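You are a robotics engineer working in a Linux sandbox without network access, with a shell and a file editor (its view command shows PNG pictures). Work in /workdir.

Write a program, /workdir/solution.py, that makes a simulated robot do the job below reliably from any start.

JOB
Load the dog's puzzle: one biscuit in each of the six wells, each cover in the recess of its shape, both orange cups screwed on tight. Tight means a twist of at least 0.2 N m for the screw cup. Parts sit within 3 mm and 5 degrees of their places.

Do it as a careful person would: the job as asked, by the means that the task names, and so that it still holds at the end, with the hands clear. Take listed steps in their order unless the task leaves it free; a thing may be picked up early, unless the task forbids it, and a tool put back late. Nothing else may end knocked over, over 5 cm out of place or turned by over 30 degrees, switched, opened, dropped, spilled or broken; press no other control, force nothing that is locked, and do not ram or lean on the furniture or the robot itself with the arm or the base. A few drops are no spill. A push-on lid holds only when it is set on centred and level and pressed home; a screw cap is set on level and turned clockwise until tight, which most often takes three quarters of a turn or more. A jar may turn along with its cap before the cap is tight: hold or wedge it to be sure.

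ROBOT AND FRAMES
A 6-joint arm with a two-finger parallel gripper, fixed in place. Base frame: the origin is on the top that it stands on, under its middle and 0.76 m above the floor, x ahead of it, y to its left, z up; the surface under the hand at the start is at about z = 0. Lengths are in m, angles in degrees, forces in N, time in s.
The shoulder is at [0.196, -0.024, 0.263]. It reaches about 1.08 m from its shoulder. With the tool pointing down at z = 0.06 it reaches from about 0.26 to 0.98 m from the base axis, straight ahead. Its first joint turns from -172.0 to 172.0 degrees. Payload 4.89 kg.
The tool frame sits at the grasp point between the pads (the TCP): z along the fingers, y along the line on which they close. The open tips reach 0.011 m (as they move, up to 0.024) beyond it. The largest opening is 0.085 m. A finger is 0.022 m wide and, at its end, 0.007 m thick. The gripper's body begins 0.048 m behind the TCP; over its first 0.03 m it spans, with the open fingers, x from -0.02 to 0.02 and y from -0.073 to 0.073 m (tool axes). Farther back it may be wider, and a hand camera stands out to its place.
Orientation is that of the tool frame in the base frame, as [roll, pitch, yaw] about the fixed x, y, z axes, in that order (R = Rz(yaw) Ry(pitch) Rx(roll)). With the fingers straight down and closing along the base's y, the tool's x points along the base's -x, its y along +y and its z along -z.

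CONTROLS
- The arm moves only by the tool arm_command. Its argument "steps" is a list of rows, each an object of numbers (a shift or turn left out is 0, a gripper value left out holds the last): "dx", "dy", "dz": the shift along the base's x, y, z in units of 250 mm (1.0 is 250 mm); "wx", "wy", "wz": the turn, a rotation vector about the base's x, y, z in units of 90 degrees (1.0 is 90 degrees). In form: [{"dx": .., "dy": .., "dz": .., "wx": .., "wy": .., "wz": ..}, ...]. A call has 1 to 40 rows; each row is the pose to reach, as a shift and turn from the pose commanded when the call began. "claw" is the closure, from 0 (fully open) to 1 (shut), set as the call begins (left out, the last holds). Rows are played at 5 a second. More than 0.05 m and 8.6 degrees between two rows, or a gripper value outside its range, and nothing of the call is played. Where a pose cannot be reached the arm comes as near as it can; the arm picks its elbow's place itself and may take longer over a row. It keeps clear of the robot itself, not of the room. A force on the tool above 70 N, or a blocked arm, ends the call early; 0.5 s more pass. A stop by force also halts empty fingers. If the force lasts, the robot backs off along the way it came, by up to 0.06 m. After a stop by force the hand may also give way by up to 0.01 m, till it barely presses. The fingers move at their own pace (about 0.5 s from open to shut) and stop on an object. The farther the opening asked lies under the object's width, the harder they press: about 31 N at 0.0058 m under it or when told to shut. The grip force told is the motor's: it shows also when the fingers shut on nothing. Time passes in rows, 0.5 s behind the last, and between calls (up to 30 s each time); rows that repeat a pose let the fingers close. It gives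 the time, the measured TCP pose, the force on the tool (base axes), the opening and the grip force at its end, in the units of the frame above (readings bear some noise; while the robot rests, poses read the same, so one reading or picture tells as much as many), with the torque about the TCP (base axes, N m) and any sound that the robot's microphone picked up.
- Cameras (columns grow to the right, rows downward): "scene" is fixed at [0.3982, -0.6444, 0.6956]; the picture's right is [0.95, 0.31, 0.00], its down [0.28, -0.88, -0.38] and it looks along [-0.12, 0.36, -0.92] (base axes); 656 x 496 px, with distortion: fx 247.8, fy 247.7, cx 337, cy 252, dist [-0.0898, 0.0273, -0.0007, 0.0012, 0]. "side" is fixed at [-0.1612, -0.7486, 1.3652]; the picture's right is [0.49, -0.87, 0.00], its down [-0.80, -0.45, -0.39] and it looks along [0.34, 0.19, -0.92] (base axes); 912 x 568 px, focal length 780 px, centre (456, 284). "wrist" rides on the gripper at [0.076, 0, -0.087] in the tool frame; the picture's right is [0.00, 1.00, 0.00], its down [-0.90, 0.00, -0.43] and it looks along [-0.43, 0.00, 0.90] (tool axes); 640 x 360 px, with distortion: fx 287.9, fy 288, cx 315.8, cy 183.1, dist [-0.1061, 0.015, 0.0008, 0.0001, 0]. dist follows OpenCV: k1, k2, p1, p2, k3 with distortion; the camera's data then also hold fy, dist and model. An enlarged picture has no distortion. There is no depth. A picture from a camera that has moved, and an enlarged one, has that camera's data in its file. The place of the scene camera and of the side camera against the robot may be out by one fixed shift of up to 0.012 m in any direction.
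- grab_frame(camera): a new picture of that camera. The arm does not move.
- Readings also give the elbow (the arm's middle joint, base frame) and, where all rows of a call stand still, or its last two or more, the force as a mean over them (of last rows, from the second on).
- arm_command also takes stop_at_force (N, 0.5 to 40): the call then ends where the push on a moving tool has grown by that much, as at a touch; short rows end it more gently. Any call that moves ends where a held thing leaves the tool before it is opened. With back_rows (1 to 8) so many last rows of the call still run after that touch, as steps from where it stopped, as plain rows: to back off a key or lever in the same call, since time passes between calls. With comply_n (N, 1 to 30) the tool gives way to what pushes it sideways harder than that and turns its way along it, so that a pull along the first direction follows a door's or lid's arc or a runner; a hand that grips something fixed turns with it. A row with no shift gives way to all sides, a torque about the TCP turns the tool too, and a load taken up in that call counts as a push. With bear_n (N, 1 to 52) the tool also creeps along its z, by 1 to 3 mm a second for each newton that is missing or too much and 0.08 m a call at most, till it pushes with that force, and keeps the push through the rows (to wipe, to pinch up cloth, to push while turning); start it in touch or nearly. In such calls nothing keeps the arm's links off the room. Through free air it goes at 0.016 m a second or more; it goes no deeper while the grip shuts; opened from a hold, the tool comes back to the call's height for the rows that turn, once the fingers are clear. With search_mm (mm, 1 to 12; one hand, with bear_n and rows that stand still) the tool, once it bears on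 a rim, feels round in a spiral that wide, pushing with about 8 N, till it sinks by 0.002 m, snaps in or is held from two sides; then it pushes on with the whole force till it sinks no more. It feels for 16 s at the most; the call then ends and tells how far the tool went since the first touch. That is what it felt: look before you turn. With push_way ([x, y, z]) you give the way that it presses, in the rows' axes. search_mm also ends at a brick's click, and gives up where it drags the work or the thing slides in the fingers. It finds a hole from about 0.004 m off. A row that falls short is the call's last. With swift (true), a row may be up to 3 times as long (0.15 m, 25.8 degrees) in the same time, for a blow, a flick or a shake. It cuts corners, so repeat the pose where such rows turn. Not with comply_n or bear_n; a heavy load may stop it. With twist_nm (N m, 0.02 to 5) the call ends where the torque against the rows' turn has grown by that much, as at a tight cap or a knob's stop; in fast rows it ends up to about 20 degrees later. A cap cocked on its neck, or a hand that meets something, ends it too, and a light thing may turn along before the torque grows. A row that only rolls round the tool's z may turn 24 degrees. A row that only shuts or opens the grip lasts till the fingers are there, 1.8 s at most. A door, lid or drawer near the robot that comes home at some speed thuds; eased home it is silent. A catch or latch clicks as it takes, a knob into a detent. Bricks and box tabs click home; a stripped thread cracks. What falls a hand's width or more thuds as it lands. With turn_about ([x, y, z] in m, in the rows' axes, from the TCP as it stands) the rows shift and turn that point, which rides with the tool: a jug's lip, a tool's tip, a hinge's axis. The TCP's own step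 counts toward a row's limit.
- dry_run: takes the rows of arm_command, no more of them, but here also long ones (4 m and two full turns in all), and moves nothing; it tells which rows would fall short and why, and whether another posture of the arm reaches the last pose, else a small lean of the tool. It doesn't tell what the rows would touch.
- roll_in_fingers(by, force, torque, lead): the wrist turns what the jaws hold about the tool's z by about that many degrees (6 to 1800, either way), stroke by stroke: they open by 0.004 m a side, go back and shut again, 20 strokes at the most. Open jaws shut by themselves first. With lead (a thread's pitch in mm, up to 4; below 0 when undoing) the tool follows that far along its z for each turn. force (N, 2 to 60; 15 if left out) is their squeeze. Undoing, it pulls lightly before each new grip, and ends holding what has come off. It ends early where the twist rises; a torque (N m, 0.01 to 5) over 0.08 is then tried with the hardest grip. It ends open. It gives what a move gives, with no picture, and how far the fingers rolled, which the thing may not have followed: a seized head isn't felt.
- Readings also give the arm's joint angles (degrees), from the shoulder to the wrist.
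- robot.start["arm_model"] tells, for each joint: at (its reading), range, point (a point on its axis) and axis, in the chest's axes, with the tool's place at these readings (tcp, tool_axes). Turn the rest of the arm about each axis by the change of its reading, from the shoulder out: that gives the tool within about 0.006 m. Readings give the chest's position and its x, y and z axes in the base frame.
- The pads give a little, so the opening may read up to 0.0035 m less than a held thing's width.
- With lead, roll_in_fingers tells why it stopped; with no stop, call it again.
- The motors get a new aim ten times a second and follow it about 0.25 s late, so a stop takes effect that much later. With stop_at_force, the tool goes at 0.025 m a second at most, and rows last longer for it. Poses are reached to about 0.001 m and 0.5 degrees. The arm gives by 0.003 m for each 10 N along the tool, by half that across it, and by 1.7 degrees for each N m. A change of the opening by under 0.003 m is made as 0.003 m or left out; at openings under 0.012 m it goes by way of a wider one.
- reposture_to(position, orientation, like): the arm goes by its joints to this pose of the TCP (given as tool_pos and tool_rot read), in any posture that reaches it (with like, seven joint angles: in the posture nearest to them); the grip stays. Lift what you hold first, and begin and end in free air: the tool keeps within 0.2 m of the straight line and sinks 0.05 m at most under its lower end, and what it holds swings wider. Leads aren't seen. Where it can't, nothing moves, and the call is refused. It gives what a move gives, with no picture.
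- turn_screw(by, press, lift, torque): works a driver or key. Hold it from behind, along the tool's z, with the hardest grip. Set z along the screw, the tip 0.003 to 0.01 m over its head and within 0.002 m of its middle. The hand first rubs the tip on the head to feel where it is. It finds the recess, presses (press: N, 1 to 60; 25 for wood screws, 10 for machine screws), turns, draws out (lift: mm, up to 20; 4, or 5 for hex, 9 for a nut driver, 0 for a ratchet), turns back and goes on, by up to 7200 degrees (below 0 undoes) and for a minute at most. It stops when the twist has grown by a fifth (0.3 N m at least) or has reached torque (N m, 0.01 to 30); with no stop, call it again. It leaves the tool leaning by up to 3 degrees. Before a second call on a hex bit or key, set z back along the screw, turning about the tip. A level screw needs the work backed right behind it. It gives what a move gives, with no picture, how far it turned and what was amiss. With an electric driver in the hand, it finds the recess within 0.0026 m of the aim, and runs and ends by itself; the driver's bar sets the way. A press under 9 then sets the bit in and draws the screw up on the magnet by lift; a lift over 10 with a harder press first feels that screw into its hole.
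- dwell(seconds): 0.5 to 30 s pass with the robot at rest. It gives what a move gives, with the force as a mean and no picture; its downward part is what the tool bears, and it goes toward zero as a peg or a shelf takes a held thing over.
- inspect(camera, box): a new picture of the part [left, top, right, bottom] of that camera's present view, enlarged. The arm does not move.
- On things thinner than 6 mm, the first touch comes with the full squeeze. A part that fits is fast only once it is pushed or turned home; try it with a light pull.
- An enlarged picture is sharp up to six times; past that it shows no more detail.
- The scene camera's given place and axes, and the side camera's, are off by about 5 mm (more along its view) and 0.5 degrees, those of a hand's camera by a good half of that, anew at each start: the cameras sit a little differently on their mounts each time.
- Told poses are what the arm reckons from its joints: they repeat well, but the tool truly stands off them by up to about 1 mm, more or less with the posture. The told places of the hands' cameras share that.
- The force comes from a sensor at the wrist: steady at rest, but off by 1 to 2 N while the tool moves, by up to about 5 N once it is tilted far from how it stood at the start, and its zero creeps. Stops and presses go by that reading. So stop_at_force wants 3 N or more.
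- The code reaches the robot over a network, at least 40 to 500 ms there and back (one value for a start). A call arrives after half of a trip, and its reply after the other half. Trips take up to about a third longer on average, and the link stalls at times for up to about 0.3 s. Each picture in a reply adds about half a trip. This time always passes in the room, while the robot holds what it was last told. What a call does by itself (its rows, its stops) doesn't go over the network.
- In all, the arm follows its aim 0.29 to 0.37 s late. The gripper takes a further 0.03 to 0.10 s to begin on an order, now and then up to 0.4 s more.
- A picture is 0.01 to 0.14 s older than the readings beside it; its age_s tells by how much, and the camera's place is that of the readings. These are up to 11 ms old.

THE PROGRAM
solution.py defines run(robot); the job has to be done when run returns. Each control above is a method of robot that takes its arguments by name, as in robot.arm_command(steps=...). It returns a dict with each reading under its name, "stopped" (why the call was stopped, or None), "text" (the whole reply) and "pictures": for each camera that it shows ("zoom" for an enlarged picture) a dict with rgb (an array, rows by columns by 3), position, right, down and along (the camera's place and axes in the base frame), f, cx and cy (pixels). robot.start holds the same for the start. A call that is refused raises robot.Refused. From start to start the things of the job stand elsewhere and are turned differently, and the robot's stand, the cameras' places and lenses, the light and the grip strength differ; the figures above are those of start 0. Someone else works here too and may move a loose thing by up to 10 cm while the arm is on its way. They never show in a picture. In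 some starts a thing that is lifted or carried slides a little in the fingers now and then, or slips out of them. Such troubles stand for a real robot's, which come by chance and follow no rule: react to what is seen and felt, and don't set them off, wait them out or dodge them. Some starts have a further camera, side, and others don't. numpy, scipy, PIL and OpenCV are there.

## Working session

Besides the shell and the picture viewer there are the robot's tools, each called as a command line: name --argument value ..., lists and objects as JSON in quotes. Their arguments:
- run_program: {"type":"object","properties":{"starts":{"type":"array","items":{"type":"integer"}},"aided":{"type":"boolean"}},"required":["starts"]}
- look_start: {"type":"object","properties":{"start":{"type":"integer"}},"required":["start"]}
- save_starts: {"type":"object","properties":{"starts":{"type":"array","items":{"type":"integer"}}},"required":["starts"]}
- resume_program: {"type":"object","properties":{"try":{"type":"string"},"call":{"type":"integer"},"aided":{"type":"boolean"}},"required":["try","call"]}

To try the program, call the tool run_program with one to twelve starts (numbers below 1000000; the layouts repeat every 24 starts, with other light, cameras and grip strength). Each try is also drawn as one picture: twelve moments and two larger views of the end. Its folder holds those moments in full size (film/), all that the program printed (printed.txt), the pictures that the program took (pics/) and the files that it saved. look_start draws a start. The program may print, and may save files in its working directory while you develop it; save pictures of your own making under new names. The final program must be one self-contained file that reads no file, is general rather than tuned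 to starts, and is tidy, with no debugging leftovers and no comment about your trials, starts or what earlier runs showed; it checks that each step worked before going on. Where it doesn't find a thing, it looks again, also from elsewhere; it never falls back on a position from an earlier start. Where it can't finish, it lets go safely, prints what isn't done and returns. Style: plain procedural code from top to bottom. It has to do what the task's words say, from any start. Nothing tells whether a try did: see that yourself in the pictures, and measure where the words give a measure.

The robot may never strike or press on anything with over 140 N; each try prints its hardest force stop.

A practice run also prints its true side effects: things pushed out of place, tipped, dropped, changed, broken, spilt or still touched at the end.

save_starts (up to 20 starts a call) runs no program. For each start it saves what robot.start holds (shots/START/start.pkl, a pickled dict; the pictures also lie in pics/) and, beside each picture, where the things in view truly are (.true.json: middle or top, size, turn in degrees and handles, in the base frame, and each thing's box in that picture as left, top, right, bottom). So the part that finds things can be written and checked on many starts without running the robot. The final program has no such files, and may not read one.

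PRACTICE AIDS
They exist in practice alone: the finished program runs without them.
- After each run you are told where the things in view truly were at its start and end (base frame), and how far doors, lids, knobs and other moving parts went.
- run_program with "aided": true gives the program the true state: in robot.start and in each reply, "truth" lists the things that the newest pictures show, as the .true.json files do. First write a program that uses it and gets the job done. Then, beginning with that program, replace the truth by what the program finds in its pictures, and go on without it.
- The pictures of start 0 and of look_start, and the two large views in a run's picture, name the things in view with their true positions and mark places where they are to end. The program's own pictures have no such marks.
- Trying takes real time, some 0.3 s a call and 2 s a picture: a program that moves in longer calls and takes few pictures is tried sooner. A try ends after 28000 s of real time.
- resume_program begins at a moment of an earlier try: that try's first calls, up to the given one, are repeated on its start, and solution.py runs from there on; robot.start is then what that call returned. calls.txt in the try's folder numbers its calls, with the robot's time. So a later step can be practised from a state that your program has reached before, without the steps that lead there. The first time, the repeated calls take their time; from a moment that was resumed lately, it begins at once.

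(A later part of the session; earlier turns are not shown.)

```bash
cd /workdir; wc -l src/*; cat src/a_geometry.py src/b_motion.py
```

```text
  172 src/a_geometry.py
  277 src/b_motion.py
   89 src/c_camera.py
  225 src/d_fit.py
  342 src/e_find.py
  236 src/f_grasp.py
  118 src/g_card.py
  271 src/h_job.py
   93 src/z_debug.py
 1823 total
"""Loads the dog's puzzle: a biscuit in each well, four covers in their recesses, two cups screwed on.

Poses are 4 x 4 matrices in the base frame; a thing's pose is that of the middle of its underside.
Lengths are in metres and angles in degrees.
"""
from collections import namedtuple
from itertools import islice, product
from types import SimpleNamespace

import cv2
import numpy as np
from scipy.spatial.transform import Rotation

# What is known about the robot and the things on the table; filled in by run().
W = SimpleNamespace()

# ---------------------------------------------------------------- measures of the things

PUZZLE_TOP, NECK_TOP, LEDGE, WELL_FLOOR, WELL_RADIUS, NECK_RADIUS = 0.036, 0.048, 0.029, 0.009, 0.023, 0.0265
BOARD_TOP, BOARD_SIZES = 0.010, {"small board": (0.25, 0.20), "large board": (0.30, 0.21)}
PLATE_TOP, PLATE_RADIUS = 0.026, 0.13
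WELLS = {"square": (-0.088, 0.045), "pentagon": (0.088, 0.045), "round": (-0.088, -0.045),
         "hexagon": (0.088, -0.045), "far neck": (0.0, 0.045), "near neck": (0.0, -0.045)}
NECKS = ("far neck", "near neck")
COUNTS = {"biscuit": len(WELLS), "cup": len(NECKS)}
# Number of sides (0: a circle), apothem of the cover, apothem of the outline painted round its recess.
COVERS = {"square": (4, 0.0280, 0.0325), "pentagon": (5, 0.0280, 0.0325),
          "round": (0, 0.0300, 0.0346), "hexagon": (6, 0.0285, 0.0330)}
COVER_TOP, KNOB_TOP, KNOB_RADIUS = 0.009, 0.031, 0.0095
CUP_TOP, CUP_RADIUS, CUP_HOME, CUP_PITCH_MM = 0.023, 0.0295, 0.0365, 4
BISCUIT_TOP, LOBE_AT, LOBE_RADIUS, WAIST = 0.012, (0.0145, 0.005), 0.00575, 0.0065
# The instruction card leans back from its front edge: half width, lean, height, depth of its foot.
CARD_HALF, CARD_LEAN, CARD_TOP, CARD_FOOT = 0.21, 0.150, 0.265, 0.193
CARD_MIDDLE = (0.0, CARD_LEAN / 2, CARD_TOP / 2)


class Failed(Exception):
    """A step could not be done."""


class Missing(Failed):
    """A thing was looked for everywhere and not found."""


# ---------------------------------------------------------------- poses and solids

def shift(x=0.0, y=0.0, z=0.0):
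    pose = np.eye(4)
    pose[:3, 3] = x, y, z
    return pose


def turn(x=0.0, y=0.0, z=0.0):
    """The pose turned by this rotation vector."""
    pose = np.eye(4)
    pose[:3, :3] = cv2.Rodrigues(np.radians([x, y, z]))[0]
    return pose


def inverse(pose):
    return np.linalg.inv(pose)


def apply(pose, points):
    return np.asarray(points) @ pose[:3, :3].T + pose[:3, 3]


def unit(vectors):
    return vectors / (np.linalg.norm(vectors, axis=-1, keepdims=True) + 1e-12)


def turn_between(a, b):
    """The rotation vector, in the base's axes, that takes pose a's axes to pose b's."""
    return Rotation.from_matrix(b[:3, :3] @ a[:3, :3].T).as_rotvec(degrees=True)


def angle_between(a, b):
    return np.linalg.norm(turn_between(a, b))


def distance(a, b):
    return np.linalg.norm(a[:3, 3] - b[:3, 3])


def tilt_of(pose):
    return np.degrees(np.arccos(np.clip(pose[2, 2], -1, 1)))


def levelled(pose):
    """The pose turned the shortest way till its z points straight up."""
    axis = unit(np.cross(pose[:3, 2], [0, 0, 1]) + [1e-9, 0, 0])
    level = turn(*(axis * tilt_of(pose))) @ pose
    level[:3, 3] = pose[:3, 3]
    return level


def side_normals(sides):
    """Outward normals of a regular polygon with one side facing -y."""
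    angles = np.radians(np.arange(sides) * 360 / sides - 90)
    return np.c_[np.cos(angles), np.sin(angles), np.zeros(sides)]


def prism(sides, apothem, bottom, top, at=(0.0, 0.0)):
    """A convex solid as rows (normal, offset): inside, normal . point + offset is below 0 for all rows."""
    normals = side_normals(sides or 16)
    walls = np.c_[normals, -apothem - normals[:, :2] @ at]
    return np.vstack([walls, [0, 0, 1, -top], [0, 0, -1, bottom]])


def box(left, right, front, back, bottom, top):
    return np.c_[np.vstack([-np.eye(3), np.eye(3)]), [left, front, bottom, -right, -back, -top]]


def slab(size, top, corner):
    """A board with cut corners."""
    half = np.array(size) / 2
    reach = half.sum() * 0.7071 - 0.4142 * corner
    cuts = [[0.7071 * sx, 0.7071 * sy, 0, -reach] for sx, sy in product((-1, 1), repeat=2)]
    return np.vstack([box(-half[0], half[0], -half[1], half[1], -1, top), cuts])


def placed(pose, solids):
    back = inverse(pose)
    return [solid @ back for solid in solids]


def gap_to(solid, points):
    """A lower bound of each point's distance from the solid; negative inside."""
    return (points @ solid[:, :3].T + solid[:, 3]).max(axis=-1)


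def hidden(points, eye, solids, grow=0.0):
    """Which points have one of the solids between themselves and the eye."""
    covered = np.zeros(len(points), bool)
    for solid in solids:
        start = points @ solid[:, :3].T + solid[:, 3] - grow
        rate = (eye @ solid[:, :3].T + solid[:, 3] - grow) - start
        crossing = -start / np.where(abs(rate) < 1e-12, 1e-12, rate)
        enter = np.where(rate < 0, crossing, 0).max(axis=1)
        leave = np.where(rate >= 0, crossing, 1).min(axis=1)
        covered |= np.maximum(enter, 0) < np.minimum(leave, 1)
    return covered


def part_solids(kind):
    if kind == "cup":
        return [prism(0, CUP_RADIUS, 0, CUP_TOP - 0.002)]
    if kind == "biscuit":
        lobes = [prism(0, LOBE_RADIUS - 0.0001, 0, BISCUIT_TOP, (sx * LOBE_AT[0], sy * LOBE_AT[1]))
                 for sx, sy in product((-1, 1), repeat=2)]
        return lobes + [box(-LOBE_AT[0], LOBE_AT[0], -WAIST, WAIST, 0, BISCUIT_TOP)]
    sides, apothem, _ = COVERS[kind]
    return [prism(sides, apothem - 0.0004 * (not sides), 0, COVER_TOP), prism(0, 0.0092, 0, KNOB_TOP - 0.001)]


def prop_solid(name):
    return prism(0, PLATE_RADIUS, -1, PLATE_TOP) if name == "plate" else slab(BOARD_SIZES[name], BOARD_TOP, 0.018)


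def puzzle_solids():
    necks = [prism(0, NECK_RADIUS, 0, NECK_TOP, WELLS[name]) for name in NECKS]
    return [slab((0.28, 0.195), PUZZLE_TOP, 0.022)] + necks


def card_solid():
    """The wedge that the card and its foot fill; its pose is that of the middle of its front edge."""
    front = unit(np.array([0, -CARD_TOP, CARD_LEAN]))
    back = unit(np.array([0, CARD_TOP, CARD_FOOT - CARD_LEAN]))
    return np.vstack([box(-CARD_HALF, CARD_HALF, -0.002, CARD_FOOT, -1, CARD_TOP),
                      [*front, -0.002], [*back, -back[1] * CARD_FOOT]])


# ---------------------------------------------------------------- the arm and the hand

POINTING_DOWN = np.diag([-1.0, 1.0, -1.0, 1.0])
FULL_OPENING, HALF_FINGER = 0.085, 0.011
# What the hand carries passes at this height, over everything that can stand on the puzzle.
CARRY_HEIGHT = 0.067
# The hand camera's place in the tool frame, and its line of sight through the part of the picture free of fingers.
CAMERA_AT, SIGHT = np.array([0.076, 0.0, -0.087]), unit(np.array([-0.26, 0.0, 0.97]))
STAND = [box(-0.115, 0.155, -0.218, 0.13, 0.064, 0.1), box(-0.1, 0.1, -0.17, 0.1, -1, 0.1),
         prism(0, 0.03, 0, 1.5, (-0.08, -0.175))]
# Turned farther than this, the arm comes close to the stand's pole.
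LEAST_SWING = -105


def arm_measures(start):
    """Link lengths and offsets of the arm, from the model that the robot gives."""
    model = start["arm_model"]
    points = np.array(model["point"]) + start["chest position"]
    tcp = np.array(model["tcp"]) + start["chest position"]
    left, along = np.array(model["axis"][1]), np.array(model["tool_axes"][2])
    side = (points - points[0]) @ left
    in_plane = points - np.outer(side, left)
    tool = (tcp - points[5]) @ along
    return SimpleNamespace(
        axis=points[0], shoulder_side=side[1], wrist_side=side[5], tool=tool,
        upper=np.linalg.norm(in_plane[3] - in_plane[1]), fore=np.linalg.norm(in_plane[4] - in_plane[3]),
        wrist=np.linalg.norm(tcp - tool * along - points[5]))


def posture_of(pose):
    """First joint, reach and height of the TCP, the tool's two leans, and the last joint."""
    wrist = pose[:3, 3] - W.arm.tool * pose[:3, 2] - W.arm.axis
    aside = np.arcsin(min(1.0, W.arm.wrist_side / np.hypot(wrist[0], wrist[1])))
    swing = np.degrees(np.arctan2(wrist[1], wrist[0]) - aside)
    back = turn(z=-swing) @ shift(*-W.arm.axis)
    lean = back @ pose @ POINTING_DOWN
    pitch, roll, spin = np.degrees([np.arctan2(lean[0, 2], lean[2, 2]), -np.arcsin(lean[1, 2]),
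                                    np.arctan2(lean[1, 0], lean[1, 1])])
    return np.array([swing, lean[0, 3], pose[2, 3], pitch, roll, -spin])


def pose_of(posture):
    swing, reach, height, pitch, roll, spin = posture
    pose = turn(y=pitch) @ turn(x=roll) @ turn(z=-spin) @ POINTING_DOWN
    pose[:3, 3] = reach, W.arm.wrist_side + W.arm.tool * pose[1, 2], height
    return shift(W.arm.axis[0], W.arm.axis[1]) @ turn(z=swing) @ pose


def wrist_turn(pose):
    """How far the last joint has to turn from where it is to reach the pose."""
    return abs(posture_of(pose)[5] - posture_of(W.tool)[5])


def arm_spheres(pose):
    """Rows (x, y, z, radius) that fill the upper arm and the forearm, or None where the pose is out of reach."""
    arm = W.arm
    swing, _, _, pitch, roll, spin = posture_of(pose)
    frame = shift(*arm.axis) @ turn(z=swing)
    hub = apply(inverse(frame), pose[:3, 3] - arm.tool * pose[:3, 2])
    bend = hub - arm.wrist * turn(y=pitch)[:3, 0]
    span = np.hypot(bend[0], bend[2])
    folded = (span ** 2 - arm.upper ** 2 - arm.fore ** 2) / (2 * arm.upper * arm.fore)
    if not (-0.93 < folded < 0.975 and bend[0] > 0.03 and abs(spin) < 171 and abs(roll) < 65):
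        return None
    rise = np.arctan2(bend[2], bend[0]) + np.arccos((span ** 2 + arm.upper ** 2 - arm.fore ** 2)
                                                    / (2 * span * arm.upper))
    elbow = arm.upper * np.array([np.cos(rise), 0, np.sin(rise)])
    left = np.array([0, arm.shoulder_side, 0])
    links = [([*(0.6 * left), 0.083], [*(1.1 * left), 0.083], 4),
             ([*left, 0.07], [*(elbow / 2 + left), 0.058], 7),
             ([*(elbow / 2 + left), 0.058], [*(elbow + left), 0.07], 7),
             ([*elbow, 0.046], [bend[0], 0.005, bend[2], 0.046], 14),
             ([bend[0], -0.02, bend[2], 0.052], [*bend, 0.052], 6),
             ([*bend, 0.052], [*hub, 0.052], 4)]
    spheres = np.vstack([np.linspace(*link) for link in links])
    spheres[:, :3] = apply(frame, spheres[:, :3])
    return spheres[:18], spheres[18:]


def tip_reach(opening):
    """How far the finger tips stand out beyond the TCP; they swing on an arc as they close."""
    return np.sqrt(0.0575 ** 2 - (opening / 2 - 0.0055) ** 2) - 0.033


def hand_spheres(opening):
    """Rows (x, y, z, radius) on the fingers and in the gripper's body, in the tool frame."""
    tip = tip_reach(opening)
    rows = [(x * (HALF_FINGER + 0.06 * up), side * (opening / 2 + out * (0.007 + 0.47 * up)), tip - up,
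             0.001 + 0.08 * up)
            for side, x, out, up in product((-1, 1), (-1, -0.5, 0, 0.5, 1), (0, 1),
                                            (0, 0.005, 0.011, 0.02, 0.03, 0.04, 0.05))]
    knuckle = max(opening / 2 + 0.012, 0.042)
    rows += [(0, side * knuckle, z, 0.026) for side, z in product((-1, 0, 1), (tip - 0.068, -0.075))]
    rows += [(0, 0, -z, 0.052) for z in (0.10, 0.13, 0.16, 0.19, 0.22, 0.26)]
    rows += [(0.082, 0, -0.10, 0.034), (0.055, 0, -0.11, 0.02), (-0.045, 0, -0.12, 0.035)]
    return np.array(rows)


def hand_solids(opening):
    """The fingers and their links as the hand camera sees them, in the tool frame."""
    tip, half = tip_reach(opening), opening / 2
    finger = np.vstack([box(-0.0125, 0.0125, half, 1, tip - 0.06, tip),
                        [0, 0.905, 0.425, -0.905 * (half + 0.008) - 0.425 * tip]])
    link = box(-0.02, 0.02, half + 0.002, max(half + 0.033, 0.064), -0.1, tip - 0.036)
    mirror = [1, -1, 1, 1]
    return [finger, link, finger * mirror, link * mirror, box(-0.02, 0.02, -0.06, 0.06, -0.1, -0.03)]


def card_solids():
    return [] if W.card is None else placed(W.card, [card_solid()])


def fixed_solids():
    """The table, the stand, the card with what stands behind it, the boards and the plate."""
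    solids = [np.array([[0, 0, 1, 0]])] + STAND + card_solids()
    if W.card is not None:
        solids += placed(W.card, [box(-0.25, 0.32, CARD_FOOT, 0.45, -1, 0.19)])
    for name, pose in W.props.items():
        solids += placed(pose, [prop_solid(name)])
    return solids


def obstacles(but=None):
    solids = fixed_solids()
    if W.puzzle is not None:
        solids += placed(W.puzzle, puzzle_solids())
    for part in W.parts:
        if part is not but and part is not W.held and part.score > 0.35:
            solids += placed(part.pose, part_solids(part.kind))
    return solids


def clearance(pose, spheres, solids):
    """The least gap between the solids and the arm with these tool-frame spheres; -1 if out of reach."""
    arm = arm_spheres(pose)
    if arm is None:
        return -1.0
    upper, fore = arm
    points, radii = np.vstack([apply(pose, spheres[:, :3]), fore[:, :3]]), np.r_[spheres[:, 3], fore[:, 3]]
    gaps = [(gap_to(solid, points) - radii).min() for solid in solids]
    # The shoulder cannot keep its distance from the card till that is slid aside.
    radii = upper[:, 3] - 0.01 * (np.arange(len(upper)) < 4)
    return min(gaps + [(gap_to(solid, upper[:, :3]) - radii).min() for solid in card_solids()])


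def moving_spheres(opening):
    """The hand together with what it holds."""
    spheres = hand_spheres(opening)
    if W.held is None:
        return spheres
    rim = apply(W.grip, EDGES[W.held.kind][::3, :3])
    return np.vstack([spheres, np.c_[rim, np.full(len(rim), 0.001)]])


# ---------------------------------------------------------------- moving

def note(reply, aim=None):
    """Keeps a reply's readings. Where the tool has reached its aim, the aim is truer than the noisy reading."""
    W.reply, W.opening = reply, reply["opening"]
    W.reading = shift(*reply["tool_pos"])
    W.reading[:3, :3] = Rotation.from_euler("xyz", reply["tool_rot"], degrees=True).as_matrix()
    arrived = aim is not None and not reply["stopped"] and distance(aim, W.reading) < 0.002
    W.tool = aim if arrived and angle_between(aim, W.reading) < 0.7 else W.reading
    if W.held is not None and reply["grasp_force"] < 1:
        kind = W.held.kind
        let_fall()
        raise Failed(f"the {kind} slipped out of the fingers")
    if any(words in (reply["stopped"] or "") for words in ("passed its limit", "blocked")):
        raise Failed("the hand met something hard")


def forget(part):
    W.parts = [other for other in W.parts if other is not part]


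def let_fall():
    """Notes that the held part has left the fingers and lies somewhere below them."""
    forget(W.held)
    W.held, W.unsure_at, W.strays = None, (W.tool @ W.grip)[:3, 3] * [1, 1, 0], W.strays + 1


def rows_through(poses):
    """Rows for the robot. Past half a turn the rotation vector goes on growing rather than flip round."""
    rows, spin = [], np.zeros(3)
    for pose in poses:
        short = turn_between(W.tool, pose)
        spin = min(short, short - 360 * unit(short), key=lambda other: np.linalg.norm(other - spin))
        values = np.r_[(pose[:3, 3] - W.tool[:3, 3]) / 0.25, spin / 90]
        rows.append(dict(zip(("dx", "dy", "dz", "wx", "wy", "wz"), values.tolist())))
    return rows


def line(start, goal, step=0.03, degrees=7.0):
    """Poses along the straight way from start (left out) to goal."""
    spin = turn_between(start, goal)
    count = int(max(1, np.ceil(distance(start, goal) / step), np.ceil(np.linalg.norm(spin) / degrees)))
    poses = []
    for share in np.arange(1, count + 1) / count:
        pose = turn(*(share * spin)) @ start
        pose[:3, 3] = start[:3, 3] + share * (goal[:3, 3] - start[:3, 3])
        poses.append(pose)
    return poses


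def sweep(start, goal):
    """Poses from one posture (left out) to another, with the arm swinging about its first joint."""
    change = abs(goal - start)
    length = np.radians(change[0]) * max(start[1], goal[1]) + np.hypot(change[1], change[2]) + 0.004 * change[4]
    spin = abs(goal[0] - start[0] - goal[5] + start[5]) + change[3] + change[4]
    count = int(max(1, np.ceil(length / 0.035), np.ceil(spin / 7)))
    return [pose_of(start + (goal - start) * (index + 1) / count) for index in range(count)]


def claw_for(opening):
    return float(np.clip(1 - opening / FULL_OPENING, 0, 1))


def follow(poses, **options):
    """Plays the poses and lets the arm settle; tells whether it was not stopped on the way."""
    poses = list(poses) + [poses[-1]] * 2
    for first in range(0, len(poses), 36):
        batch = poses[first:first + 36]
        note(W.robot.arm_command(steps=rows_through(batch), **options), batch[-1])
        if W.reply["stopped"] or "out of reach" in W.reply["text"]:
            return False
    return True


def set_opening(opening):
    note(W.robot.arm_command(steps=[{}] * 5, claw=claw_for(opening)), W.tool)


def rise(height):
    follow(line(W.tool, shift(z=height) @ W.tool, 0.015))


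def feel_to(goal, force=5.0):
    """Creeps to the goal; tells whether something was touched on the way."""
    return not follow(line(W.tool, goal, 0.003, 2.0), stop_at_force=force)


def plan_route(goal, opening):
    """A clear way to the goal, as low as it can be, or None."""
    spheres, solids = moving_spheres(opening), obstacles()
    if clearance(goal, spheres, solids) < 0:
        return None
    start, end = posture_of(W.tool), posture_of(goal)
    least = min(0.004, clearance(W.tool, spheres, solids) - 0.001, clearance(goal, spheres, solids) - 0.001)
    lowest = CARRY_HEIGHT + spheres[:, 2].max()
    routes = [[start, end]] if distance(W.tool, goal) < 0.03 or min(start[2], end[2]) > lowest else []
    for height in lowest + np.array([0, 0.02, 0.06, 0.13, 0.21, 0.29]):
        up, over = start.copy(), end.copy()
        up[2], over[2] = max(height, start[2]), max(height, end[2])
        turned, unturned = np.r_[up[:3], over[3:]], np.r_[over[:3], up[3:]]
        routes += [[start, up, over, end], [start, up, turned, over, end], [start, up, unturned, over, end]]
    for route in routes:
        poses = [pose for a, b in zip(route, route[1:]) if abs(a - b).max() > 1e-6 for pose in sweep(a, b)]
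        if all(clearance(pose, spheres, solids) > least for pose in poses):
            return poses or [goal]
    return None


def robot_accepts(poses):
    """Asks the robot whether it can pass through these poses."""
    chosen = poses[::-(len(poses) // 30 + 1)][::-1]
    return "would fall short" not in W.robot.dry_run(steps=rows_through(chosen))["text"]


def travel(goal, opening=None, then=()):
    """Goes to the goal by a clear way, if there is one and the poses in `then` can be reached from it."""
    route = plan_route(goal, W.opening if opening is None else opening)
    if route is None or not robot_accepts(route + list(then)):
        return False
    follow(route, **({} if opening is None else {"claw": claw_for(opening)}))
    return distance(W.tool, goal) < 0.005
```

```bash
cd /workdir; cat src/c_camera.py src/d_fit.py
```

```text
# ---------------------------------------------------------------- pictures

def make_view(picture):
    """A picture of the hand camera, whose steady place also tells best where the tool stands."""
    told = shift(*picture["position"])
    told[:3, :3] = np.array([picture["right"], picture["down"], picture["along"]]).T
    W.mountings.append(inverse(W.reading) @ told)
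    W.tool = told @ inverse(np.mean(W.mountings, axis=0))
    smooth = cv2.GaussianBlur(picture["rgb"].astype(np.float32), (0, 0), 0.8)
    return SimpleNamespace(
        told=told, camera=told @ W.mount_error, image=np.log(smooth + 12), size=np.array(smooth.shape[1::-1]),
        focal=np.array([picture["f"], picture.get("fy", picture["f"])]), dist=picture.get("dist", np.zeros(5)),
        centre=np.array([picture["cx"], picture["cy"]]), hand=placed(W.tool, hand_solids(W.opening)))


def project(view, points):
    """Pixels of base-frame points; what lies far outside the view lands far outside the picture."""
    local = (points - view.camera[:3, 3]) @ view.camera[:3, :3]
    depth = np.maximum(local[..., 2], 1e-6)
    x, y = local[..., 0] / depth, local[..., 1] / depth
    k1, k2, p1, p2, _ = view.dist
    r2 = np.minimum(x * x + y * y, 3.0)
    radial = 1 + k1 * r2 + k2 * r2 * r2
    bent = np.stack([x * radial + 2 * p1 * x * y + p2 * (r2 + 2 * x * x),
                     y * radial + 2 * p2 * x * y + p1 * (r2 + 2 * y * y)], axis=-1)
    return np.clip(bent * view.focal + view.centre, -9999, 9999)


def in_picture(view, pixels, margin=2):
    return ((pixels > margin) & (pixels < view.size - 1 - margin)).all(axis=-1)


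def sample(image, pixels):
    return cv2.remap(image, pixels.astype(np.float32), None, cv2.INTER_LINEAR, borderMode=cv2.BORDER_REPLICATE)


def snap():
    return make_view(W.robot.grab_frame(camera="wrist")["pictures"]["wrist"])


def snap_close(point, radius):
    """An enlarged picture of the hand camera round a point."""
    lens = SimpleNamespace(**{**vars(W.lens), "camera": W.tool @ np.mean(W.mountings, axis=0) @ W.mount_error})
    middle = project(lens, point)
    half = min(lens.focal[1] * radius / np.linalg.norm(point - lens.camera[:3, 3]), lens.size[1] / 2 - 2)
    half = half * lens.size / lens.size[1]
    middle = np.clip(middle, half, lens.size - half)
    window = [int(value) for value in np.r_[middle - half, middle + half]]
    return make_view(W.robot.inspect(camera="wrist", box=window)["pictures"]["zoom"])


def askew(pose, direction):
    """The angle between this direction and the hand camera's line of sight with the tool at the pose."""
    return np.degrees(np.arccos(np.clip(pose[:3, :3] @ SIGHT @ unit(np.array(direction, float)), -1, 1)))


def glance_at(point):
    """Leans the raised hand till its camera points at the point; the arm hardly swings for it."""
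    def cost(pose):
        way = point - apply(pose, CAMERA_AT)
        return (askew(pose, way) + 60 * abs(np.linalg.norm(way) - 0.65) + 0.15 * (180 - tilt_of(pose))
                + 0.03 * wrist_turn(pose))

    swing, leans = max(posture_of(W.tool)[0], LEAST_SWING), range(-45, 46, 15)
    poses = [pose_of([swing, reach, 0.5, pitch, roll, spin])
             for reach, pitch, roll, spin in product((0.35, 0.5, 0.65), leans, leans, range(-150, 151, 30))]
    return any(map(travel, sorted(poses, key=cost)[:40]))


def look_at(point, span, slant=(0, 0, -1), facing=None, strictness=1.0):
    """Brings the hand camera to `span` from the point, looking as nearly along `slant` as it can.

    With `facing`, the picture's downward direction is to be that one.
    """
    swing = np.degrees(np.arctan2(point[1] - W.arm.axis[1], point[0] - W.arm.axis[0]))
    choices = []
    for spin, pitch, roll in product(range(0, 360, 30), (-45, -30, -15, 0, 15, 30), (-30, -15, 0, 15, 30, 45)):
        pose = turn(z=swing) @ turn(y=pitch, x=roll) @ turn(z=spin) @ POINTING_DOWN
        pose[:3, 3] = point - pose[:3, :3] @ (CAMERA_AT + span * SIGHT)
        cost = strictness * askew(pose, slant) + 0.3 * np.hypot(pitch, roll) + 0.06 * wrist_turn(pose)
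        choices.append((cost + (0 if facing is None else 40 * (1 + pose[:3, 0] @ facing)), pose))
    opening = W.opening if W.held else FULL_OPENING
    spheres, solids, screens = moving_spheres(opening), obstacles(), STAND + card_solids()
    clear = (pose for _, pose in sorted(choices, key=lambda choice: choice[0])
             if clearance(pose, spheres, solids) > 0.01
             and not hidden(point[None], apply(pose, CAMERA_AT), screens, -0.003))
    return any(travel(pose, None if W.held else opening) for pose in islice(clear, 8))


# ---------------------------------------------------------------- edge models
# A model has a row for each point on an edge: place (0:3), outward normal (3:6), when it shows (6),
# how far the thing's colour reaches inward (7), and which change of log colour to expect inward (8:11).

ALWAYS, FAR_SIDE, NEAR_SIDE = 0, 1, -1
ANY_CHANGE, LIGHTER, REDDER = np.zeros(3), np.full(3, 0.33), np.array([1.4, -2.2, 0.8])
TINTS = {"square": np.array([1.0, -1.4, 0.4]), "pentagon": np.array([-0.8, 0.9, -0.1]),
         "round": np.array([-0.3, 1.3, -1.0]), "hexagon": np.array([-0.7, 0.0, 0.7]),
         "cup": np.array([1.3, 0.0, -0.9]), "biscuit": np.array([-1.0, 2.4, -0.4])}
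SHEET = np.hypot(CARD_LEAN, CARD_TOP)
CARD_FACE = turn(x=np.degrees(np.arctan2(CARD_TOP, CARD_LEAN)))


def edge_rows(points, normals, height, change, shows=ALWAYS, depth=1.0):
    rows = np.tile([0, 0, height, 0, 0, 0, shows, depth, *change], (len(points), 1)).astype(float)
    rows[:, :2], rows[:, 3:5] = points, normals
    return rows


def circle(radius, count, at=(0.0, 0.0), first=0.0, last=360.0):
    angles = np.radians(first + (np.arange(count) + 0.5) / count * (last - first))
    normals = np.c_[np.cos(angles), np.sin(angles)]
    return at + radius * normals, normals


def outline(sides, apothem, at=(0.0, 0.0)):
    if not sides:
        return circle(apothem, 36, at)
    shares = np.tile(np.linspace(-0.85, 0.85, 36 // sides), sides) * np.tan(np.pi / sides)
    normals = np.repeat(side_normals(sides)[:, :2], 36 // sides, axis=0)
    return at + apothem * (normals + shares[:, None] * normals[:, ::-1] * [-1, 1]), normals


def rectangle(size, at=(0.0, 0.0)):
    points, normals = outline(4, 0.5)
    return at + points * size, normals


def biscuit_edges(rim, dot):
    quarter = np.vstack([
        edge_rows(*circle(LOBE_RADIUS, 8, LOBE_AT, -50, 155), BISCUIT_TOP, rim, depth=0.004),
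        edge_rows([[x, WAIST] for x in (0.001, 0.004, 0.007)], [0, 1], BISCUIT_TOP, rim, depth=0.004)])
    rows = [quarter * [sx, sy, 1, sx, sy, 1, 1, 1, 1, 1, 1] for sx, sy in product((-1, 1), repeat=2)]
    dots = [edge_rows(*circle(0.001, 4, (x, 0)), BISCUIT_TOP, dot, depth=0.001) for x in (-0.008, 0, 0.008)]
    return np.vstack(rows + dots)


def cover_edges(kind):
    sides, apothem, _ = COVERS[kind]
    return np.vstack([edge_rows(*outline(sides, apothem), COVER_TOP - 0.0003, TINTS[kind], FAR_SIDE, 0.008),
                      edge_rows(*outline(sides, apothem), 0.0003, TINTS[kind], NEAR_SIDE, 0.008),
                      edge_rows(*circle(KNOB_RADIUS, 24), KNOB_TOP - 0.001, -TINTS[kind], FAR_SIDE, 0.008)])


def cup_edges():
    dots = [edge_rows(*circle(0.0019, 4, at), CUP_TOP, -LIGHTER, depth=0.0019) for at in circle(0.012, 6)[0]]
    return np.vstack([edge_rows(*circle(CUP_RADIUS, 48), CUP_TOP - 0.002, TINTS["cup"] + LIGHTER / 2, FAR_SIDE, 0.008),
                      edge_rows(*circle(CUP_RADIUS, 24), 0.0005, TINTS["cup"], NEAR_SIDE, 0.008)] + dots)


def puzzle_edges():
    painted = [edge_rows(*outline(sides, apothem, WELLS[kind]), PUZZLE_TOP, TINTS[kind], depth=0.0017)
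               for kind, (sides, _, apothem) in COVERS.items()]
    mouths = [edge_rows(*circle(WELL_RADIUS, 24, WELLS[name]), NECK_TOP, -LIGHTER, NEAR_SIDE) for name in NECKS]
    return np.vstack(painted + mouths)


def card_edges():
    sheet = edge_rows(*rectangle((2 * CARD_HALF, SHEET), (0, SHEET / 2)), 0.0, 0.6 * LIGHTER, depth=0.004)
    sheet[:, :3], sheet[:, 3:6] = apply(CARD_FACE, sheet[:, :3]), apply(CARD_FACE, sheet[:, 3:6])
    foot = edge_rows(*rectangle((2 * CARD_HALF, CARD_FOOT), (0, CARD_FOOT / 2)), 0.002, 0.6 * LIGHTER, NEAR_SIDE)
    return np.vstack([sheet, foot[foot[:, 1] > 0.001]])


def puzzle_sketch():
    wells = [edge_rows(*circle(0.026, 6, at), PUZZLE_TOP, -LIGHTER) for at in WELLS.values()]
    return np.vstack([edge_rows(*rectangle((0.28, 0.195)), PUZZLE_TOP, LIGHTER)] + wells)


EDGES = {"biscuit": biscuit_edges(ANY_CHANGE, -LIGHTER), "sunk biscuit": biscuit_edges(2.5 * LIGHTER, -2.5 * LIGHTER),
         "cup": cup_edges(), **{kind: cover_edges(kind) for kind in COVERS},
         "puzzle": puzzle_edges(), "puzzle sketch": puzzle_sketch(), "card": card_edges(),
         "plate": edge_rows(*circle(PLATE_RADIUS, 36), PLATE_TOP, 0.4 * TINTS["hexagon"]),
         **{name: edge_rows(*rectangle(size), BOARD_TOP, REDDER) for name, size in BOARD_SIZES.items()}}


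# ---------------------------------------------------------------- fitting a model to pictures

# Which of x, y, z and the three turns a fit may change.
FLAT, RAISED, TILTED, FREE = np.array([[1, 1, 0, 0, 0, 1], [1, 1, 1, 0, 0, 1], [1, 1, 0, 1, 1, 1], [1, 1, 1, 1, 1, 1]])
SINKING, ROCKING, SLIDING = np.array([[0, 0, 1, 0, 0, 1], [1, 0, 0, 0, 1, 1], [1, 0, 1, 0, 1, 1]])


def pixel_size(view, points):
    return np.linalg.norm(points - view.camera[:3, 3], axis=-1) / view.focal[0]


def facing_right(edges, points, normals, view):
    """Which edge points lie on the side of the thing where they show against the background."""
    return edges[:, 6] * ((points - view.camera[:3, 3]) * normals).sum(axis=-1) >= 0


def strength(edges, change):
    """How strongly these changes of log colour (last axis) are the ones that the edges (next to last) expect."""
    return np.where(edges[:, 8:].any(axis=1), (change * edges[:, 8:]).sum(axis=-1),
                    0.6 * np.linalg.norm(change, axis=-1))


def unhidden(edges, pose, view, screens):
    points = apply(pose, edges[:, :3])
    return edges[~hidden(points, view.camera[:3, 3], view.hand + screens, 0.0005)]


def match(edges, poses, view, reach):
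    """For each pose: how well the view shows the edges within `reach`, summed, and how many lie in the view."""
    points = edges[:, :3] @ poses[:, :3, :3].transpose(0, 2, 1) + poses[:, None, :3, 3]
    normals = edges[:, 3:6] @ poses[:, :3, :3].transpose(0, 2, 1)
    reach = np.maximum(reach, 1.5 * pixel_size(view, poses[:, None, :3, 3]))
    inner = project(view, points - normals * np.minimum(reach, edges[:, 7])[..., None])
    outer = project(view, points + normals * reach[..., None])
    seen = in_picture(view, inner) & in_picture(view, outer) & facing_right(edges, points, normals, view)
    inside = sample(view.image, inner)
    shown = np.tanh(strength(edges, inside - sample(view.image, outer)) / 0.25)
    plain = ~edges[:, 8:].any(axis=1)
    if plain.any():
        # Where any change will do, the inside has to be of one colour, though shadows may dim it.
        unlike = inside[:, plain] - np.median(inside[:, plain], axis=1, keepdims=True)
        unlike -= 0.7 * unlike.mean(axis=-1, keepdims=True)
        shown[:, plain] *= 1.3 * np.exp(-(unlike ** 2).sum(axis=-1) / 0.03) - 0.3
    return (shown * seen).sum(axis=1), seen.sum(axis=1)


def scores(models, poses, views, reach):
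    """The mean match of each pose over the views; a pose that is little seen scores low."""
    results = []
    for first in range(0, len(poses), 4000):
        total, count = np.sum([match(edges, poses[first:first + 4000], view, reach)
                               for edges, view in zip(models, views) if len(edges)], axis=0)
        results.append(total / (count + 12))
    return np.concatenate(results)


def nudged(poses, steps):
    """The poses shifted and turned (in radians) about their own places, in the base's axes."""
    moved = np.broadcast_to(poses, (len(steps), 4, 4)).copy()
    moved[:, :3, :3] = Rotation.from_rotvec(steps[:, 3:]).as_matrix() @ moved[:, :3, :3]
    moved[:, :3, 3] += steps[:, :3]
    return moved


def pose_grid(pose, half, step, yaws):
    span = np.arange(-half, half + step / 2, step)
    return nudged(pose, np.array([[x, y, 0, 0, 0, np.radians(yaw)] for x, y, yaw in product(span, span, yaws)]))


def search(model, views, poses, spread, finest, free=FLAT, screens=()):
    """Breeds the best of the poses, ever more finely; gives the winner and its score."""
    edges = EDGES[model]
    size = np.linalg.norm(edges[:, :2], axis=1).max()
    models = [edges] * len(views)
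    while True:
        marks = scores(models, poses, views, spread)
        best = poses[np.argsort(-marks)[:12]]
        if spread <= finest:
            return best[0], marks.max()
        models = [unhidden(edges, best[0], view, list(screens)) for view in views]
        if not any(map(len, models)):
            return best[0], 0.0
        parents = best[np.arange(70 * free.sum()) % len(best)]
        steps = W.random.normal(size=(len(parents), 6)) * free * spread / [1.6, 1.6, 1.6, size, size, 1.6 * size]
        poses = np.vstack([best, nudged(parents, steps)])
        spread *= 0.75


def find_edges(edges, pose, view, reach):
    """Looks across each edge point for its edge; gives the points, the planes they belong in, and weights."""
    points, normals = apply(pose, edges[:, :3]), edges[:, 3:6] @ pose[:3, :3].T
    pixel = pixel_size(view, pose[:3, 3])
    offsets = np.linspace(-1, 1, 41) * (reach + 3 * pixel)
    pixels = project(view, points + offsets[:, None, None] * normals)
    seen = in_picture(view, pixels).all(axis=0) & facing_right(edges, points, normals, view)
    colours = sample(view.image, pixels)
    lag = int(np.clip(np.ceil(1.5 * pixel / (offsets[1] - offsets[0])), 2, 10))
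    slopes = strength(edges, colours[:-2 * lag] - colours[2 * lag:])
    offsets = offsets[lag:-lag, None]
    peak = (slopes * (1 - 0.5 * (offsets / offsets[-1]) ** 2)).argmax(axis=0)
    top = slopes[peak, np.arange(len(edges))]
    near = np.maximum(slopes - 0.6 * top, 0) * (abs(np.arange(len(offsets))[:, None] - peak) <= 2 * lag) + 1e-9
    found = points + normals * ((near * offsets).sum(axis=0) / near.sum(axis=0))[:, None]
    planes = unit(np.cross(np.cross(pose[:3, 2], normals), found - view.camera[:3, 3]))
    gaps = ((found - points) * planes).sum(axis=1)
    return points[seen], planes[seen], gaps[seen], np.clip(top / 0.15 - 0.25, 0, 1)[seen]


def refine(model, views, pose, reach, free=FLAT, screens=(), calibrate=False):
    """Moves the pose till its edges lie on those in the views; gives it and the share of edges that do.

    With `calibrate`, the hand camera's mounting error is solved for as well.
    """
    for reach in reach * np.array([1, 1, 0.6, 0.4, 0.25, 0.15, 0.15]):
        rows, wanted, hits = [np.zeros((0, 12))], [np.zeros(0)], [np.zeros(12)]
        for view in views:
            edges = unhidden(EDGES[model], pose, view, list(screens))
            if len(edges):
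                points, planes, gaps, trust = find_edges(edges, pose, view, reach)
                noise = 0.0002 + 0.5 * pixel_size(view, pose[:3, 3])
                weights = np.sqrt(trust / (1 + (gaps / (noise + 0.3 * reach)) ** 2) ** 2) / noise
                eye, axes = view.camera[:3, 3], view.camera[:3, :3]
                rows.append(weights[:, None] * np.c_[planes, np.cross(points - pose[:3, 3], planes),
                                                     -planes @ axes, -np.cross(points - eye, planes) @ axes])
                wanted.append(weights * gaps)
                hits.append((trust > 0.2) & (abs(gaps) < 2 * noise))
        rows = np.vstack(rows) * np.r_[free, [calibrate] * 6]
        stiffness = np.repeat([300, 10, 600, 700], 3) ** 2
        mounting = np.r_[np.zeros(6), W.mount_error[:3, 3], np.radians(turn_between(np.eye(4), W.mount_error))]
        step = np.linalg.solve(rows.T @ rows + np.diag(stiffness),
                               rows.T @ np.concatenate(wanted) - stiffness * mounting)
        pose = nudged(pose, step[None, :6])[0]
        if calibrate:
            W.mount_error = W.mount_error @ nudged(np.eye(4), step[None, 6:])[0]
            for view in views:
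                view.camera = view.told @ W.mount_error
    return pose, np.concatenate(hits).mean()
```

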